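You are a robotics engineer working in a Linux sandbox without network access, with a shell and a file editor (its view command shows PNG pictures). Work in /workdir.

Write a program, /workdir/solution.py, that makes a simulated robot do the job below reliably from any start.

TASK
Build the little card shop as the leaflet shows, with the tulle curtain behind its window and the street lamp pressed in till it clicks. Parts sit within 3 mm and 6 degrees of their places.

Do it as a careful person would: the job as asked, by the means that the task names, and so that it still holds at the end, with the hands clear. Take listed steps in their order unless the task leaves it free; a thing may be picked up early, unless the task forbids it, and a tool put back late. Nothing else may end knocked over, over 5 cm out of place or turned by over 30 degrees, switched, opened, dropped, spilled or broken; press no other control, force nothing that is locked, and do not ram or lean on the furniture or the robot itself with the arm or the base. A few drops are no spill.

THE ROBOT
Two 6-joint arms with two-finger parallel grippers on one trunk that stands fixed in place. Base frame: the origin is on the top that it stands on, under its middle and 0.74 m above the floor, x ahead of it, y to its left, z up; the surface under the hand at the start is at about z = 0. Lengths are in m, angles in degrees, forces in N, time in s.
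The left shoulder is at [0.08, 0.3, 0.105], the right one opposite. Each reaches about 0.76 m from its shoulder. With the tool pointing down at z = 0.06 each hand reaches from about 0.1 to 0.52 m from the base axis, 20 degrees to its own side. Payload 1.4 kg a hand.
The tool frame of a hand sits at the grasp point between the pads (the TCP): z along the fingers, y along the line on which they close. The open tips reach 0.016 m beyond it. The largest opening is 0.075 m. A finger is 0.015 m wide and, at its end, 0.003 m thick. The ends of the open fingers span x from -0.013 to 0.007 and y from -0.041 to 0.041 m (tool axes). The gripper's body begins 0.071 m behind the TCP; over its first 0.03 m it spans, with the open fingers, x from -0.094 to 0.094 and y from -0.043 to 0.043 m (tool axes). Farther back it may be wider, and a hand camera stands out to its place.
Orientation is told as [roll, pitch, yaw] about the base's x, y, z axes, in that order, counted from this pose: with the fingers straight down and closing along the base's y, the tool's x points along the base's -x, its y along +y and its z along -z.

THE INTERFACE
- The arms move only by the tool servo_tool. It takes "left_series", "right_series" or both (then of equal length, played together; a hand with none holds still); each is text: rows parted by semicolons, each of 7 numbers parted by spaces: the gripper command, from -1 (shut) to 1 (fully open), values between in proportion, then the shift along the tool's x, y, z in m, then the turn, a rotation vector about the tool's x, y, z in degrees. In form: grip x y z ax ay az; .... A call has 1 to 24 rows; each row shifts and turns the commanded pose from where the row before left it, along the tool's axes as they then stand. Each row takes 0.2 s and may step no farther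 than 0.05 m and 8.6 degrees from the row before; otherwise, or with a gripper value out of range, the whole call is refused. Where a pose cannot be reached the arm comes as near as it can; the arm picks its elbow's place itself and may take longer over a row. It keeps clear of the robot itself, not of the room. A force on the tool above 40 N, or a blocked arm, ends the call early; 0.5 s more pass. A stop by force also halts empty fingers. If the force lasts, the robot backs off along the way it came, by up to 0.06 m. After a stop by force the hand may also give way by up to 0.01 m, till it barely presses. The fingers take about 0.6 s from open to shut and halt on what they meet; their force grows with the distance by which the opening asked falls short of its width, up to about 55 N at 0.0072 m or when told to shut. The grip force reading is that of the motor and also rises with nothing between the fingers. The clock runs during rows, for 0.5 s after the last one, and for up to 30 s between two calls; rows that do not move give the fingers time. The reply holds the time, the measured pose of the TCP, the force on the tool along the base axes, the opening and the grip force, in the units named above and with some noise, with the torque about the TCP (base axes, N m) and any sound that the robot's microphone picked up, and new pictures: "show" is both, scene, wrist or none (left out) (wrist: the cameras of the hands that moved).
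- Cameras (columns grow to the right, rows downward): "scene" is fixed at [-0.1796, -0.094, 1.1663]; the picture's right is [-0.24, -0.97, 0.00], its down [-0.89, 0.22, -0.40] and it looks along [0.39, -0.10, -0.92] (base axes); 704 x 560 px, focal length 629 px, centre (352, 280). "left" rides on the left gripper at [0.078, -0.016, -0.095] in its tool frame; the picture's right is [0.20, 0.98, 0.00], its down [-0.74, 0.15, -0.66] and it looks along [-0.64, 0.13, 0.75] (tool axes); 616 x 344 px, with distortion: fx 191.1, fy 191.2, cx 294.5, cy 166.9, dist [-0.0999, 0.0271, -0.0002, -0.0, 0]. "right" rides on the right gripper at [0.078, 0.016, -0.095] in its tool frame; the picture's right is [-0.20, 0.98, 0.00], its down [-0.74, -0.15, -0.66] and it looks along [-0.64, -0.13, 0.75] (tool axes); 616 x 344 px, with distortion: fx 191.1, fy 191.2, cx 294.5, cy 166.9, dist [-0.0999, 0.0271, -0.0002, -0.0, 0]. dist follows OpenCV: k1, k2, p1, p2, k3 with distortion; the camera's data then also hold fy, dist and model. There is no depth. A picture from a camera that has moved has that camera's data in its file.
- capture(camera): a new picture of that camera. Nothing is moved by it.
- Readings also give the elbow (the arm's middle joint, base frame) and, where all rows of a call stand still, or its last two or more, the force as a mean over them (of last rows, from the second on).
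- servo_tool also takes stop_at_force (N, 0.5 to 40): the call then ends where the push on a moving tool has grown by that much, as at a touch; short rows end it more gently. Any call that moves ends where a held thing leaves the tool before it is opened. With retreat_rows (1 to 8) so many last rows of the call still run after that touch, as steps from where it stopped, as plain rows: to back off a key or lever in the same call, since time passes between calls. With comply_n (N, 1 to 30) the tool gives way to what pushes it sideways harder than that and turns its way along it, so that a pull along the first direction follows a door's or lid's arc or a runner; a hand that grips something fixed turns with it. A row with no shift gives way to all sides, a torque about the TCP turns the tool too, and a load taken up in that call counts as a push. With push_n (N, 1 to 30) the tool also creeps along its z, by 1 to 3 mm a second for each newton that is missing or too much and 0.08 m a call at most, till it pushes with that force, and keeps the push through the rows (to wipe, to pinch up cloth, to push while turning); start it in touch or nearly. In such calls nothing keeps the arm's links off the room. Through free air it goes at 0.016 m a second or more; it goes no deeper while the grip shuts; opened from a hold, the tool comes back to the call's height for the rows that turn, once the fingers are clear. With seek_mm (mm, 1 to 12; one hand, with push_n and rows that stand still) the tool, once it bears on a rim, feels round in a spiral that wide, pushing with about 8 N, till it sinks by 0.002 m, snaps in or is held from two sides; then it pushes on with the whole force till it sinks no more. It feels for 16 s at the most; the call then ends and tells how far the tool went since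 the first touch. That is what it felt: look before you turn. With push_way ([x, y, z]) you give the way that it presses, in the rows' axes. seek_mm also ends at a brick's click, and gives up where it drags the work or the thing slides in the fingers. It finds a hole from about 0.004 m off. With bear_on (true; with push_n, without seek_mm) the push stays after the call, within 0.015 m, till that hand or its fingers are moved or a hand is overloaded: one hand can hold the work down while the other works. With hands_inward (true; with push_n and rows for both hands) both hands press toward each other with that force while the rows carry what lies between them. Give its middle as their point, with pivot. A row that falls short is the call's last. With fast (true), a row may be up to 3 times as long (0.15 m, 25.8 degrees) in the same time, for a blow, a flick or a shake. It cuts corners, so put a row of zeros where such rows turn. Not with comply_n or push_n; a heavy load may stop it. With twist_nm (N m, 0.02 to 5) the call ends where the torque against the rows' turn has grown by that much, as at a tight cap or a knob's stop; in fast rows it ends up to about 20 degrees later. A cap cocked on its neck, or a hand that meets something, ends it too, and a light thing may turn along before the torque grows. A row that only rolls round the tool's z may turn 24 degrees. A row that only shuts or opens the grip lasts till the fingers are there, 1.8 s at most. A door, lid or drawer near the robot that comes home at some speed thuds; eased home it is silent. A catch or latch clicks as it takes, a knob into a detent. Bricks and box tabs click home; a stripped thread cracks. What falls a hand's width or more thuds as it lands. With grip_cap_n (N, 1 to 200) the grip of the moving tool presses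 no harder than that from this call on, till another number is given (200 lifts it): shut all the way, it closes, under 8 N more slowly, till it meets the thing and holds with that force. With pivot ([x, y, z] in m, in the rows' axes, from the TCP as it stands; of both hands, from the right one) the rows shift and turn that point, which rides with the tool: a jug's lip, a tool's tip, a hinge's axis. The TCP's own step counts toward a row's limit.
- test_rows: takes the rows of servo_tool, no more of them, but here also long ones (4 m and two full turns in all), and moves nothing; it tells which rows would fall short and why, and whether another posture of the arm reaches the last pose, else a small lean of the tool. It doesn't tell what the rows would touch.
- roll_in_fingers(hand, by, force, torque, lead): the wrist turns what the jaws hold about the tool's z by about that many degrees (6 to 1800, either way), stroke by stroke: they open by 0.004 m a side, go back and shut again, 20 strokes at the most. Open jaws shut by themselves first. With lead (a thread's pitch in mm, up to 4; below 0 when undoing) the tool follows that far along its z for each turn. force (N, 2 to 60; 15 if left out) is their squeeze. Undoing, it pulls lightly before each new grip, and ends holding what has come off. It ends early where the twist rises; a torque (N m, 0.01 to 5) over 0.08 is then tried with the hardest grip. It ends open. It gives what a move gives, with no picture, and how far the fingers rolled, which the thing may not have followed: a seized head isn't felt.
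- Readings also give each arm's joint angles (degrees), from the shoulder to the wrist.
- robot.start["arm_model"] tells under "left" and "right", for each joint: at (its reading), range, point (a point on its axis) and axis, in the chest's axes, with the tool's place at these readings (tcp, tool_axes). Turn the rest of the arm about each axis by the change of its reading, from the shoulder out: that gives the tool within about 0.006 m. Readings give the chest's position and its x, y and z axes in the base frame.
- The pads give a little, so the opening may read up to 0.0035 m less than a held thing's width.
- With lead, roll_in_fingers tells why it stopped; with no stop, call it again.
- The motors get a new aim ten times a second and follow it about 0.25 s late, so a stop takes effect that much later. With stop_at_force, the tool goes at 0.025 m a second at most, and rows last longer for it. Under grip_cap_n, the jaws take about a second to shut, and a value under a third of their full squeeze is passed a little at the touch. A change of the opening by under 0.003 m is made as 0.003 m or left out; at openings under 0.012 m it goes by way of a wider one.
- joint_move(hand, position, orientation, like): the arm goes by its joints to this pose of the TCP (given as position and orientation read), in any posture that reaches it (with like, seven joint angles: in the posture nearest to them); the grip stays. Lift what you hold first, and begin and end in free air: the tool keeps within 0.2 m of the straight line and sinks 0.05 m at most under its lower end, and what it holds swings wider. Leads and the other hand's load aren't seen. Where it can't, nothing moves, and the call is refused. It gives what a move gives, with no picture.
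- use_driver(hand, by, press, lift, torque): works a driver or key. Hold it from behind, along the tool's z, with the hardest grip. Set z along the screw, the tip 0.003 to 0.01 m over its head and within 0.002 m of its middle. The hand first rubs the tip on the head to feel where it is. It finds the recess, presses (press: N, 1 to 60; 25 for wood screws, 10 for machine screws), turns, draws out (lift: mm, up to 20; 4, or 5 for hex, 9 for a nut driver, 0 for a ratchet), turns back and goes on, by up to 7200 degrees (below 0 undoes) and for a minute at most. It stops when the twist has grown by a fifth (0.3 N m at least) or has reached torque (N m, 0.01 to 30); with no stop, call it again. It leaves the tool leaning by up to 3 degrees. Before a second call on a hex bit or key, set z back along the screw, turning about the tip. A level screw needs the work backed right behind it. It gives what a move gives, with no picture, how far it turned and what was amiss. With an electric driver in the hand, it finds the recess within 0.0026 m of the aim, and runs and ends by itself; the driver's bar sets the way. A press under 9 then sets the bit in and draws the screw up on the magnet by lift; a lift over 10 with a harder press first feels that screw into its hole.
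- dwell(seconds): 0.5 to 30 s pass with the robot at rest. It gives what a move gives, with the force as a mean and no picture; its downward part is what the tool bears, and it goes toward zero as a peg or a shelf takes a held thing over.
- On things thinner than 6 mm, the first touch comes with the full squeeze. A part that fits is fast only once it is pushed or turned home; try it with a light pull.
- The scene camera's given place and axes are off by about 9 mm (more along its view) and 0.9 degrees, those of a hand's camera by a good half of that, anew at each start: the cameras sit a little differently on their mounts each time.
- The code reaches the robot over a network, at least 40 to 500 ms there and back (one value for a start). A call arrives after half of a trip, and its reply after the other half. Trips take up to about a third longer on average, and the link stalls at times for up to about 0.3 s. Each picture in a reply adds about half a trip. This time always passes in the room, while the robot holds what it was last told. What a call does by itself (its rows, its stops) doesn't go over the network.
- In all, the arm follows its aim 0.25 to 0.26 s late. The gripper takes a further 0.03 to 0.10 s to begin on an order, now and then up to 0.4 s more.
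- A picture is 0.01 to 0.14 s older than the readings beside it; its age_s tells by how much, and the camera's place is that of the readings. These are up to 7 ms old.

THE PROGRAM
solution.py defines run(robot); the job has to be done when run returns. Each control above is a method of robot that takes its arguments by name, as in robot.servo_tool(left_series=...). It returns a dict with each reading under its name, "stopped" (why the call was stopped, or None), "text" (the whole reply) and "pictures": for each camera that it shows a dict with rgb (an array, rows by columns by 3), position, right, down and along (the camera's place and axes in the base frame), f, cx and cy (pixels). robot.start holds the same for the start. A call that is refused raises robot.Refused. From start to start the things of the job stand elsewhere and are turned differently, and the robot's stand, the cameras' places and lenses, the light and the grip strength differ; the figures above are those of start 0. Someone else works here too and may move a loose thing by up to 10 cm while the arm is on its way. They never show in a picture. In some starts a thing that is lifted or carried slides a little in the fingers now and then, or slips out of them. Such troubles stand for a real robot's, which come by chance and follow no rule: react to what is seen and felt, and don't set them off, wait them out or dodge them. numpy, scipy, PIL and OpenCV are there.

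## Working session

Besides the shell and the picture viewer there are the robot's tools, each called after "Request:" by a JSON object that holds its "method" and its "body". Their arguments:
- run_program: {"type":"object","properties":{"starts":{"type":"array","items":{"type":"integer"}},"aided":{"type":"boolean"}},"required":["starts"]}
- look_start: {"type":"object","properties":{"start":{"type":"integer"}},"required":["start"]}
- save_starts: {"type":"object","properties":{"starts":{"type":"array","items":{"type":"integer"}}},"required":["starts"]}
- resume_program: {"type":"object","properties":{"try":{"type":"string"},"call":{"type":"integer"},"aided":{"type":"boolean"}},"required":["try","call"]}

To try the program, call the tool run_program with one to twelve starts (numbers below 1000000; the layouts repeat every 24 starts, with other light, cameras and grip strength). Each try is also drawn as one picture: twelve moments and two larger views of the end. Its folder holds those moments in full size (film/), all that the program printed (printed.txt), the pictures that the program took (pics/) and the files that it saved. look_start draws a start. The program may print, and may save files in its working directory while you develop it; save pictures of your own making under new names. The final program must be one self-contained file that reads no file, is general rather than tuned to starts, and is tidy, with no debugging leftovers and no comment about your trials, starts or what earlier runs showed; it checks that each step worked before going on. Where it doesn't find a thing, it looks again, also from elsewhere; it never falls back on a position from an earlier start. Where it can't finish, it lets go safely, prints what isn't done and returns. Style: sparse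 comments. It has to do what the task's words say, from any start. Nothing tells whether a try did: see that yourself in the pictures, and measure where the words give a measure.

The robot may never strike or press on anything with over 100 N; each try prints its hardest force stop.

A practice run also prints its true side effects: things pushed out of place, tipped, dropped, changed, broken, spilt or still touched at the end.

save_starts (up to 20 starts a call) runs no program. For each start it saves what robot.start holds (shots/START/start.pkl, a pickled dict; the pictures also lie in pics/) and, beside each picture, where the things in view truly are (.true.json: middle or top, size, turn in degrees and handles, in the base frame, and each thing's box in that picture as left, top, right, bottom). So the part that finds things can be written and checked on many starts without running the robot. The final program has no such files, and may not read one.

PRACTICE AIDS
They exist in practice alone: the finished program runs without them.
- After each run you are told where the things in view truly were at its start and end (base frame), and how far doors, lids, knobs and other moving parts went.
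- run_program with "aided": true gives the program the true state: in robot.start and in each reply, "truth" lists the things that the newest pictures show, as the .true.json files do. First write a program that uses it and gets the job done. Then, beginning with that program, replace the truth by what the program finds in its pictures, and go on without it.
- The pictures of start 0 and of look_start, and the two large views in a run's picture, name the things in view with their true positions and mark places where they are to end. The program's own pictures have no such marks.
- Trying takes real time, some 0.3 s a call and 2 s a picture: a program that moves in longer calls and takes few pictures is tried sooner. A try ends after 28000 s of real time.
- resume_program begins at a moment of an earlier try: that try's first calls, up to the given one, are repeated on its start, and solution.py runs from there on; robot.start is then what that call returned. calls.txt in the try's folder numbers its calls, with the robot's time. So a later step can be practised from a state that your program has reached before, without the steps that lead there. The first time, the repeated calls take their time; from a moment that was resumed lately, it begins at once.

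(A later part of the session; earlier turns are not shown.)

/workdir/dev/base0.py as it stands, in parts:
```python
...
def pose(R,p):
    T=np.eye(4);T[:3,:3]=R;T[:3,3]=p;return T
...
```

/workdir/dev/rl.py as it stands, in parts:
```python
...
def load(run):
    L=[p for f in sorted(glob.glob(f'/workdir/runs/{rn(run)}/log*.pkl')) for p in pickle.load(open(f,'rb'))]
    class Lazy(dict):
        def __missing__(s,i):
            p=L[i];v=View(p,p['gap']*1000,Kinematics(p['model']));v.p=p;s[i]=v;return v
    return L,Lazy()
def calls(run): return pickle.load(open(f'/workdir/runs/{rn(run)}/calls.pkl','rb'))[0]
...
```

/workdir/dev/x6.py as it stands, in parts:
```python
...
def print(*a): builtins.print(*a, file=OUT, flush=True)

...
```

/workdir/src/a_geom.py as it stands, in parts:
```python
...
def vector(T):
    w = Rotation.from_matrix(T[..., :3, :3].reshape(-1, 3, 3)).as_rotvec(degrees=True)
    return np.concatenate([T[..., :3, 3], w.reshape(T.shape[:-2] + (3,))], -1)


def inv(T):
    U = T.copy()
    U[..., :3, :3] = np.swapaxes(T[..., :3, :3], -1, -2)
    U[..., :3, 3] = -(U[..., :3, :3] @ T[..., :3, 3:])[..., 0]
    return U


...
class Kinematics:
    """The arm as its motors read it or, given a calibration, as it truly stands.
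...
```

Request:
{"method": "run_program", "body": {"starts": [57,58,60,61,62,63,64,65], "aided": true}}

```text
start 57: the program ran to its end; ended at 1682 s after 1081 calls; force stops 0; side effects: none; picture: runs/054_start57/film.png
truly, at the start (base frame, m): shop plinth middle [0.214, -0.43, 0.051], turned 85.0 degrees; striped rear wall middle [0.422, -0.192, 0.048], turned -83.0 degrees; short side wall middle [0.26, -0.251, 0.048], turned -83.0 degrees; short side wall middle [0.306, -0.165, 0.048], turned -83.0 degrees; shop front wall middle [0.367, -0.199, 0.048], turned -83.0 degrees; tulle curtain middle [0.204, -0.258, 0.045], turned -83.0 degrees; arched gate middle [0.193, -0.168, 0.04], turned -83.0 degrees; little dress form middle [0.432, -0.353, 0.035], turned 96.0 degrees; little shop counter middle [0.253, -0.611, 0.017], turned 20.0 degrees; little rose pot middle [0.388, -0.504, 0.016], turned 126.0 degrees; little rose pot middle [0.193, -0.672, 0.016], turned -58.0 degrees; lattice roof middle [0.377, -0.656, 0.023], turned 96.0 degrees; roof sign middle [0.249, -0.167, 0.024], turned -83.0 degrees; brick chimney middle [0.106, -0.619, 0.017], turned 105.0 degrees; little street lamp middle [0.237, -0.72, 0.038], turned 117.0 degrees; blue house page middle [0.37, 0.245, 0.005], turned -92.0 degrees
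truly, at the end (base frame, m): shop plinth middle [0.214, -0.43, 0.051], turned 84.0 degrees; striped rear wall middle [0.152, -0.424, 0.058], turned 84.0 degrees; short side wall middle [0.201, -0.357, 0.058], turned 174.0 degrees; short side wall middle [0.187, -0.5, 0.058], turned 174.0 degrees; shop front wall middle [0.405, -0.175, 0.02], turned -84.0 degrees; tulle curtain middle [0.231, -0.405, 0.046], turned -96.0 degrees; arched gate middle [0.249, -0.472, 0.042], turned -97.0 degrees; little dress form middle [0.202, -0.402, 0.043], turned 121.0 degrees; little shop counter middle [0.176, -0.46, 0.025], turned -95.0 degrees; little rose pot middle [0.388, -0.504, 0.016], turned 126.0 degrees; little rose pot middle [0.193, -0.672, 0.016], turned -58.0 degrees; lattice roof middle [0.377, -0.656, 0.023], turned 96.0 degrees; roof sign middle [0.248, -0.167, 0.024], turned -84.0 degrees; brick chimney middle [0.106, -0.619, 0.017], turned 105.0 degrees; little street lamp middle [0.237, -0.72, 0.038], turned 117.0 degrees; blue house page middle [0.37, 0.245, 0.005], turned -92.0 degrees

start 58: the program ran to its end; ended at 1071 s after 679 calls; force stops 0; side effects: none; picture: runs/054_start58/film.png
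truly, at the start (base frame, m): shop plinth middle [0.335, -0.303, 0.051], turned -83.0 degrees; striped rear wall middle [0.404, -0.082, 0.048], turned -90.0 degrees; short side wall middle [0.236, -0.123, 0.048], turned -90.0 degrees; short side wall middle [0.292, -0.043, 0.048], turned -90.0 degrees; shop front wall middle [0.348, -0.083, 0.048], turned -90.0 degrees; tulle curtain middle [0.18, -0.123, 0.045], turned -90.0 degrees; arched gate middle [0.178, -0.033, 0.04], turned -90.0 degrees; little dress form middle [0.134, -0.412, 0.035], turned -51.0 degrees; little shop counter middle [0.229, -0.509, 0.017], turned 165.0 degrees; little rose pot middle [0.108, -0.644, 0.016], turned 75.0 degrees; little rose pot middle [0.172, -0.462, 0.016], turned -80.0 degrees; lattice roof middle [0.384, -0.57, 0.023], turned -81.0 degrees; roof sign middle [0.234, -0.038, 0.024], turned -90.0 degrees; brick chimney middle [0.205, -0.397, 0.017], turned -136.0 degrees; little street lamp middle [0.277, -0.634, 0.038], turned 67.0 degrees; blue house page middle [0.37, 0.345, 0.005], turned -92.0 degrees
truly, at the end (base frame, m): shop plinth middle [0.335, -0.303, 0.051], turned -84.0 degrees; striped rear wall middle [0.397, -0.296, 0.058], turned -84.0 degrees; shop front wall middle [0.314, -0.305, 0.058], turned -84.0 degrees; tulle curtain middle [0.33, -0.33, 0.047], turned 96.0 degrees; arched gate middle [0.292, -0.269, 0.042], turned 97.0 degrees; little rose pot middle [0.282, -0.354, 0.024], turned 113.0 degrees; little rose pot middle [0.278, -0.315, 0.024], turned 122.0 degrees; lattice roof middle [0.355, -0.3, 0.118], turned -85.0 degrees; roof sign middle [0.353, -0.284, 0.149], turned -86.0 degrees; brick chimney middle [0.358, -0.335, 0.148],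 turned -174.0 degrees; little street lamp middle [0.267, -0.23, 0.046], turned -21.0 degrees; blue house page middle [0.37, 0.345, 0.005], turned -92.0 degrees; brass thumb nut middle [0.27, 0.18, 0.006], turned 90.0 degrees; shop-front cover middle [0.218, 0.3, 0.006], turned -88.0 degrees; wooden spacer bead middle [0.218, 0.19, 0.005], turned 90.0 degrees; brass thumb nut middle [0.27, 0.124, 0.006], turned 90.0 degrees

start 60: the program ran to its end; ended at 1093 s after 675 calls; force stops 0; side effects: none; picture: runs/054_start60/film.png
truly, at the start (base frame, m): shop plinth middle [0.334, -0.369, 0.051], turned 99.0 degrees; striped rear wall middle [0.357, -0.094, 0.048], turned -79.0 degrees; short side wall middle [0.2, -0.166, 0.048], turned -79.0 degrees; short side wall middle [0.24, -0.076, 0.048], turned -79.0 degrees; shop front wall middle [0.302, -0.105, 0.048], turned -79.0 degrees; tulle curtain middle [0.145, -0.177, 0.045], turned -79.0 degrees; arched gate middle [0.126, -0.089, 0.04], turned -79.0 degrees; little dress form middle [0.355, -0.542, 0.035], turned -26.0 degrees; little shop counter middle [0.16, -0.627, 0.017], turned 163.0 degrees; little rose pot middle [0.434, -0.155, 0.016], turned -84.0 degrees; little rose pot middle [0.166, -0.528, 0.016], turned -15.0 degrees; lattice roof middle [0.404, -0.667, 0.023], turned 83.0 degrees; roof sign middle [0.182, -0.083, 0.024], turned -79.0 degrees; brick chimney middle [0.463, -0.427, 0.017], turned -75.0 degrees; little street lamp middle [0.242, -0.62, 0.038], turned 92.0 degrees; blue house page middle [0.37, 0.345, 0.005], turned -92.0 degrees
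truly, at the end (base frame, m): shop plinth middle [0.334, -0.368, 0.051], turned 98.0 degrees; striped rear wall middle [0.272, -0.377, 0.058], turned 98.0 degrees; short side wall middle [0.324, -0.442, 0.058], turned -172.0 degrees; shop front wall middle [0.355, -0.365, 0.058], turned 98.0 degrees; tulle curtain middle [0.338, -0.341, 0.047], turned -82.0 degrees; arched gate middle [0.378, -0.4, 0.042], turned -83.0 degrees; little rose pot middle [0.39, -0.354, 0.024], turned -166.0 degrees; little rose pot middle [0.384, -0.314, 0.024], turned 127.0 degrees; lattice roof middle [0.314, -0.37, 0.118], turned 99.0 degrees; roof sign middle [0.316, -0.386, 0.149], turned -80.0 degrees; brick chimney middle [0.308, -0.336, 0.148], turned 10.0 degrees; little street lamp middle [0.405, -0.439, 0.046], turned -115.0 degrees; blue house page middle [0.37, 0.345, 0.005], turned -92.0 degrees; brass thumb nut middle [0.27, 0.18, 0.006], turned 90.0 degrees; shop-front cover middle [0.218, 0.3, 0.006], turned -88.0 degrees; card shop leaflet middle [0.591, -0.32, 0.133], turned -90.0 degrees

start 61: the program ran to its end; ended at 1196 s after 702 calls; force stops 0; side effects: none; picture: runs/054_start61/film.png
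truly, at the start (base frame, m): shop plinth middle [0.293, -0.381, 0.051], turned 180.0 degrees; striped rear wall middle [0.36, -0.118, 0.048], turned -86.0 degrees; short side wall middle [0.195, -0.168, 0.048], turned -86.0 degrees; short side wall middle [0.245, -0.085, 0.048], turned -86.0 degrees; shop front wall middle [0.304, -0.121, 0.048], turned -86.0 degrees; tulle curtain middle [0.139, -0.171, 0.045], turned -86.0 degrees; arched gate middle [0.132, -0.082, 0.04], turned -86.0 degrees; little dress form middle [0.202, -0.498, 0.035], turned 89.0 degrees; little shop counter middle [0.158, -0.549, 0.017], turned -147.0 degrees; little rose pot middle [0.439, -0.253, 0.016], turned -157.0 degrees; little rose pot middle [0.104, -0.547, 0.016], turned -58.0 degrees; lattice roof middle [0.356, -0.628, 0.023], turned 92.0 degrees; roof sign middle [0.188, -0.083, 0.024], turned -86.0 degrees; brick chimney middle [0.099, -0.483, 0.017], turned 58.0 degrees; little street lamp middle [0.221, -0.658, 0.038], turned 72.0 degrees; blue house page middle [0.37, 0.295, 0.005], turned -92.0 degrees
truly, at the end (base frame, m): shop plinth middle [0.294, -0.382, 0.051], turned 180.0 degrees; short side wall middle [0.222, -0.401, 0.058], turned 90.0 degrees; shop front wall middle [0.294, -0.36, 0.058], turned 180.0 degrees; tulle curtain middle [0.268, -0.373, 0.047], turned 179.0 degrees; arched gate middle [0.332, -0.343, 0.042], turned -179.0 degrees; little rose pot middle [0.248, -0.324, 0.024], turned 173.0 degrees; little rose pot middle [0.288, -0.324, 0.024], turned 32.0 degrees; lattice roof middle [0.294, -0.402, 0.118], turned 179.0 degrees; roof sign middle [0.31, -0.402, 0.149], turned 178.0 degrees; brick chimney middle [0.259, -0.401, 0.148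], turned 89.0 degrees; little street lamp middle [0.374, -0.322, 0.046], turned 98.0 degrees; blue house page middle [0.37, 0.295, 0.005], turned -92.0 degrees; shop-front cover middle [0.218, 0.25, 0.006], turned -88.0 degrees; scrapbook leaflet middle [0.579, 0.43, 0.133], turned -90.0 degrees; brass thumb nut middle [0.27, 0.13, 0.006], turned 90.0 degrees; back cover middle [0.23, 0.43, 0.035], turned -90.0 degrees

start 62: the program ran to its end; ended at 1371 s after 849 calls; force stops 0; side effects: none; picture: runs/054_start62/film.png
truly, at the start (base frame, m): shop plinth middle [0.3, -0.352, 0.051], turned 84.0 degrees; striped rear wall middle [0.428, -0.115, 0.048], turned -101.0 degrees; short side wall middle [0.256, -0.121, 0.048], turned -101.0 degrees; short side wall middle [0.327, -0.054, 0.048], turned -101.0 degrees; shop front wall middle [0.374, -0.104, 0.048], turned -101.0 degrees; tulle curtain middle [0.201, -0.11, 0.045], turned -101.0 degrees; arched gate middle [0.217, -0.021, 0.04], turned -101.0 degrees; little dress form middle [0.457, -0.283, 0.035], turned -130.0 degrees; little shop counter middle [0.149, -0.429, 0.017], turned 40.0 degrees; little rose pot middle [0.446, -0.353, 0.016], turned -65.0 degrees; little rose pot middle [0.22, -0.555, 0.016], turned -166.0 degrees; lattice roof middle [0.401, -0.57, 0.023], turned -101.0 degrees; roof sign middle [0.271, -0.037, 0.024], turned -101.0 degrees; brick chimney middle [0.165, -0.271, 0.017], turned 147.0 degrees; little street lamp middle [0.18, -0.514, 0.038], turned 90.0 degrees; blue house page middle [0.37, 0.345, 0.005], turned -92.0 degrees
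truly, at the end (base frame, m): shop plinth middle [0.3, -0.351, 0.051], turned 84.0 degrees; striped rear wall middle [0.238, -0.344, 0.058], turned 83.0 degrees; short side wall middle [0.271, -0.421, 0.058], turned 174.0 degrees; shop front wall middle [0.321, -0.354, 0.058], turned 84.0 degrees; tulle curtain middle [0.311, -0.326, 0.047], turned -96.0 degrees; arched gate middle [0.334, -0.393, 0.042], turned -98.0 degrees; little dress form middle [0.289, -0.324, 0.043], turned -121.0 degrees; little rose pot middle [0.362, -0.312, 0.024], turned -161.0 degrees; little rose pot middle [0.357, -0.352, 0.024], turned -154.0 degrees; lattice roof middle [0.28, -0.35, 0.118], turned 85.0 degrees; roof sign middle [0.278, -0.366, 0.149], turned 85.0 degrees; brick chimney middle [0.283, -0.315, 0.148], turned -96.0 degrees; little street lamp middle [0.35, -0.438, 0.046], turned -162.0 degrees; blue house page middle [0.37, 0.345, 0.005], turned -92.0 degrees; brass thumb nut middle [0.27, 0.18, 0.006], turned 90.0 degrees; card shop leaflet middle [0.601, -0.279, 0.133], turned -89.0 degrees

start 63: the program ran to its end; ended at 732 s after 288 calls; force stops 0; side effects: none; picture: runs/054_start63/film.png
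truly, at the start (base frame, m): shop plinth middle [0.282, -0.385, 0.051], turned 8.0 degrees; striped rear wall middle [0.407, -0.185, 0.048], turned -89.0 degrees; short side wall middle [0.24, -0.226, 0.048], turned -89.0 degrees; short side wall middle [0.295, -0.146, 0.048], turned -89.0 degrees; shop front wall middle [0.351, -0.185, 0.048], turned -89.0 degrees; tulle curtain middle [0.184, -0.227, 0.045], turned -89.0 degrees; arched gate middle [0.181, -0.137, 0.04], turned -89.0 degrees; little dress form middle [0.043, -0.624, 0.035], turned 74.0 degrees; little shop counter middle [0.377, -0.722, 0.017], turned 162.0 degrees; little rose pot middle [0.07, -0.48, 0.016], turned -83.0 degrees; little rose pot middle [0.303, -0.56, 0.016], turned -71.0 degrees; lattice roof middle [0.405, -0.597, 0.023], turned -83.0 degrees; roof sign middle [0.238, -0.141, 0.024], turned -89.0 degrees; brick chimney middle [0.005, -0.734, 0.017], turned -146.0 degrees; little street lamp middle [0.27, -0.686, 0.038], turned 112.0 degrees; blue house page middle [0.37, 0.245, 0.005], turned -92.0 degrees
truly, at the end (base frame, m): shop plinth middle [0.282, -0.385, 0.051], turned 9.0 degrees; striped rear wall middle [0.407, -0.185, 0.048], turned -89.0 degrees; short side wall middle [0.24, -0.226, 0.048], turned -89.0 degrees; short side wall middle [0.295, -0.146, 0.048], turned -89.0 degrees; shop front wall middle [0.351, -0.185, 0.048], turned -89.0 degrees; arched gate middle [0.181, -0.137, 0.04], turned -89.0 degrees; little rose pot middle [0.07, -0.48, 0.016], turned -83.0 degrees; little rose pot middle [0.303, -0.56, 0.016], turned -71.0 degrees; lattice roof middle [0.405, -0.597, 0.023], turned -83.0 degrees; roof sign middle [0.238, -0.141, 0.024],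 turned -89.0 degrees; brick chimney middle [0.005, -0.734, 0.017], turned -146.0 degrees; little street lamp middle [0.27, -0.686, 0.038], turned 112.0 degrees; blue house page middle [0.37, 0.245, 0.005], turned -92.0 degrees; scrapbook leaflet middle [0.579, 0.38, 0.133], turned -90.0 degrees; back cover middle [0.23, 0.38, 0.035], turned -90.0 degrees; shop-front cover middle [0.218, 0.2, 0.006], turned -88.0 degrees

start 64: the program ran to its end; ended at 1261 s after 761 calls; force stops 0; side effects: none; picture: runs/054_start64/film.png
truly, at the start (base frame, m): shop plinth middle [0.332, -0.299, 0.051], turned -14.0 degrees; striped rear wall middle [0.422, -0.092, 0.048], turned -95.0 degrees; short side wall middle [0.251, -0.117, 0.048], turned -95.0 degrees; short side wall middle [0.314, -0.043, 0.048], turned -95.0 degrees; shop front wall middle [0.366, -0.087, 0.048], turned -95.0 degrees; tulle curtain middle [0.195, -0.113, 0.045], turned -95.0 degrees; arched gate middle [0.202, -0.023, 0.04], turned -95.0 degrees; little dress form middle [0.101, -0.535, 0.035], turned 69.0 degrees; little shop counter middle [0.161, -0.373, 0.017], turned -172.0 degrees; little rose pot middle [0.217, -0.511, 0.016], turned 149.0 degrees; little rose pot middle [0.039, -0.577, 0.016], turned 21.0 degrees; lattice roof middle [0.394, -0.521, 0.023], turned -85.0 degrees; roof sign middle [0.257, -0.033, 0.024], turned -95.0 degrees; brick chimney middle [0.037, -0.47, 0.017], turned 79.0 degrees; little street lamp middle [0.372, -0.637, 0.038], turned 81.0 degrees; blue house page middle [0.37, 0.345, 0.005], turned -92.0 degrees
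truly, at the end (base frame, m): shop plinth middle [0.332, -0.298, 0.051], turned -13.0 degrees; short side wall middle [0.267, -0.262, 0.058], turned -104.0 degrees; shop front wall middle [0.326, -0.32, 0.058], turned -13.0 degrees; tulle curtain middle [0.355, -0.312, 0.047], turned 166.0 degrees; arched gate middle [0.286, -0.328, 0.042], turned 168.0 degrees; little rose pot middle [0.324, -0.356, 0.024], turned 46.0 degrees; little rose pot middle [0.363, -0.365, 0.024], turned -67.0 degrees; lattice roof middle [0.337, -0.279, 0.118], turned -15.0 degrees; roof sign middle [0.321, -0.275, 0.149], turned 165.0 degrees; brick chimney middle [0.371, -0.288, 0.148], turned 77.0 degrees; little street lamp middle [0.24, -0.338, 0.046], turned -86.0 degrees; blue house page middle [0.37, 0.345, 0.005], turned -92.0 degrees; brass thumb nut middle [0.27, 0.18, 0.006], turned 90.0 degrees; shop-front cover middle [0.218, 0.3, 0.006], turned -88.0 degrees; wooden spacer bead middle [0.218, 0.19, 0.005], turned 90.0 degrees; brass thumb nut middle [0.27, 0.124, 0.006], turned 90.0 degrees

start 65: the program ran to its end; ended at 1523 s after 801 calls; force stops 0; side effects: none; picture: runs/054_start65/film.png
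truly, at the start (base frame, m): shop plinth middle [0.279, -0.433, 0.051], turned -88.0 degrees; striped rear wall middle [0.432, -0.193, 0.048], turned -90.0 degrees; short side wall middle [0.264, -0.232, 0.048], turned -90.0 degrees; short side wall middle [0.321, -0.153, 0.048], turned -90.0 degrees; shop front wall middle [0.377, -0.193, 0.048], turned -90.0 degrees; tulle curtain middle [0.208, -0.232, 0.045], turned -90.0 degrees; little dress form middle [0.115, -0.422, 0.035], turned -75.0 degrees; little shop counter middle [0.177, -0.658, 0.017], turned 44.0 degrees; little rose pot middle [0.438, -0.411, 0.016], turned -67.0 degrees; little rose pot middle [0.249, -0.582, 0.016], turned -36.0 degrees; lattice roof middle [0.401, -0.667, 0.023], turned -101.0 degrees; roof sign middle [0.263, -0.147, 0.024], turned -90.0 degrees; brick chimney middle [0.167, -0.595, 0.017], turned -125.0 degrees; little street lamp middle [0.238, -0.68, 0.038], turned 68.0 degrees; blue house page middle [0.37, 0.245, 0.005], turned -92.0 degrees; slotted panel stand middle [0.319, -0.193, 0.009], turned -90.0 degrees
truly, at the end (base frame, m): shop plinth middle [0.279, -0.432, 0.051], turned -88.0 degrees; short side wall middle [0.301, -0.504, 0.058], turned -178.0 degrees; short side wall middle [0.296, -0.36, 0.058], turned -178.0 degrees; shop front wall middle [0.257, -0.433, 0.058], turned -89.0 degrees; tulle curtain middle [0.272, -0.458, 0.047], turned 91.0 degrees; arched gate middle [0.239, -0.395, 0.042], turned 93.0 degrees; little dress form middle [0.294, -0.458, 0.043], turned 77.0 degrees; little rose pot middle [0.222, -0.44, 0.024], turned 69.0 degrees; little rose pot middle [0.223, -0.48, 0.024], turned -49.0 degrees; lattice roof middle [0.299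, -0.431, 0.118], turned -89.0 degrees; roof sign middle [0.299, -0.415, 0.149], turned -89.0 degrees; brick chimney middle [0.3, -0.466, 0.148], turned -90.0 degrees; little street lamp middle [0.217, -0.354, 0.046], turned -14.0 degrees; blue house page middle [0.37, 0.245, 0.005], turned -92.0 degrees; scrapbook leaflet middle [0.579, 0.38, 0.133], turned -90.0 degrees; back cover middle [0.23, 0.38, 0.035], turned -90.0 degrees
```

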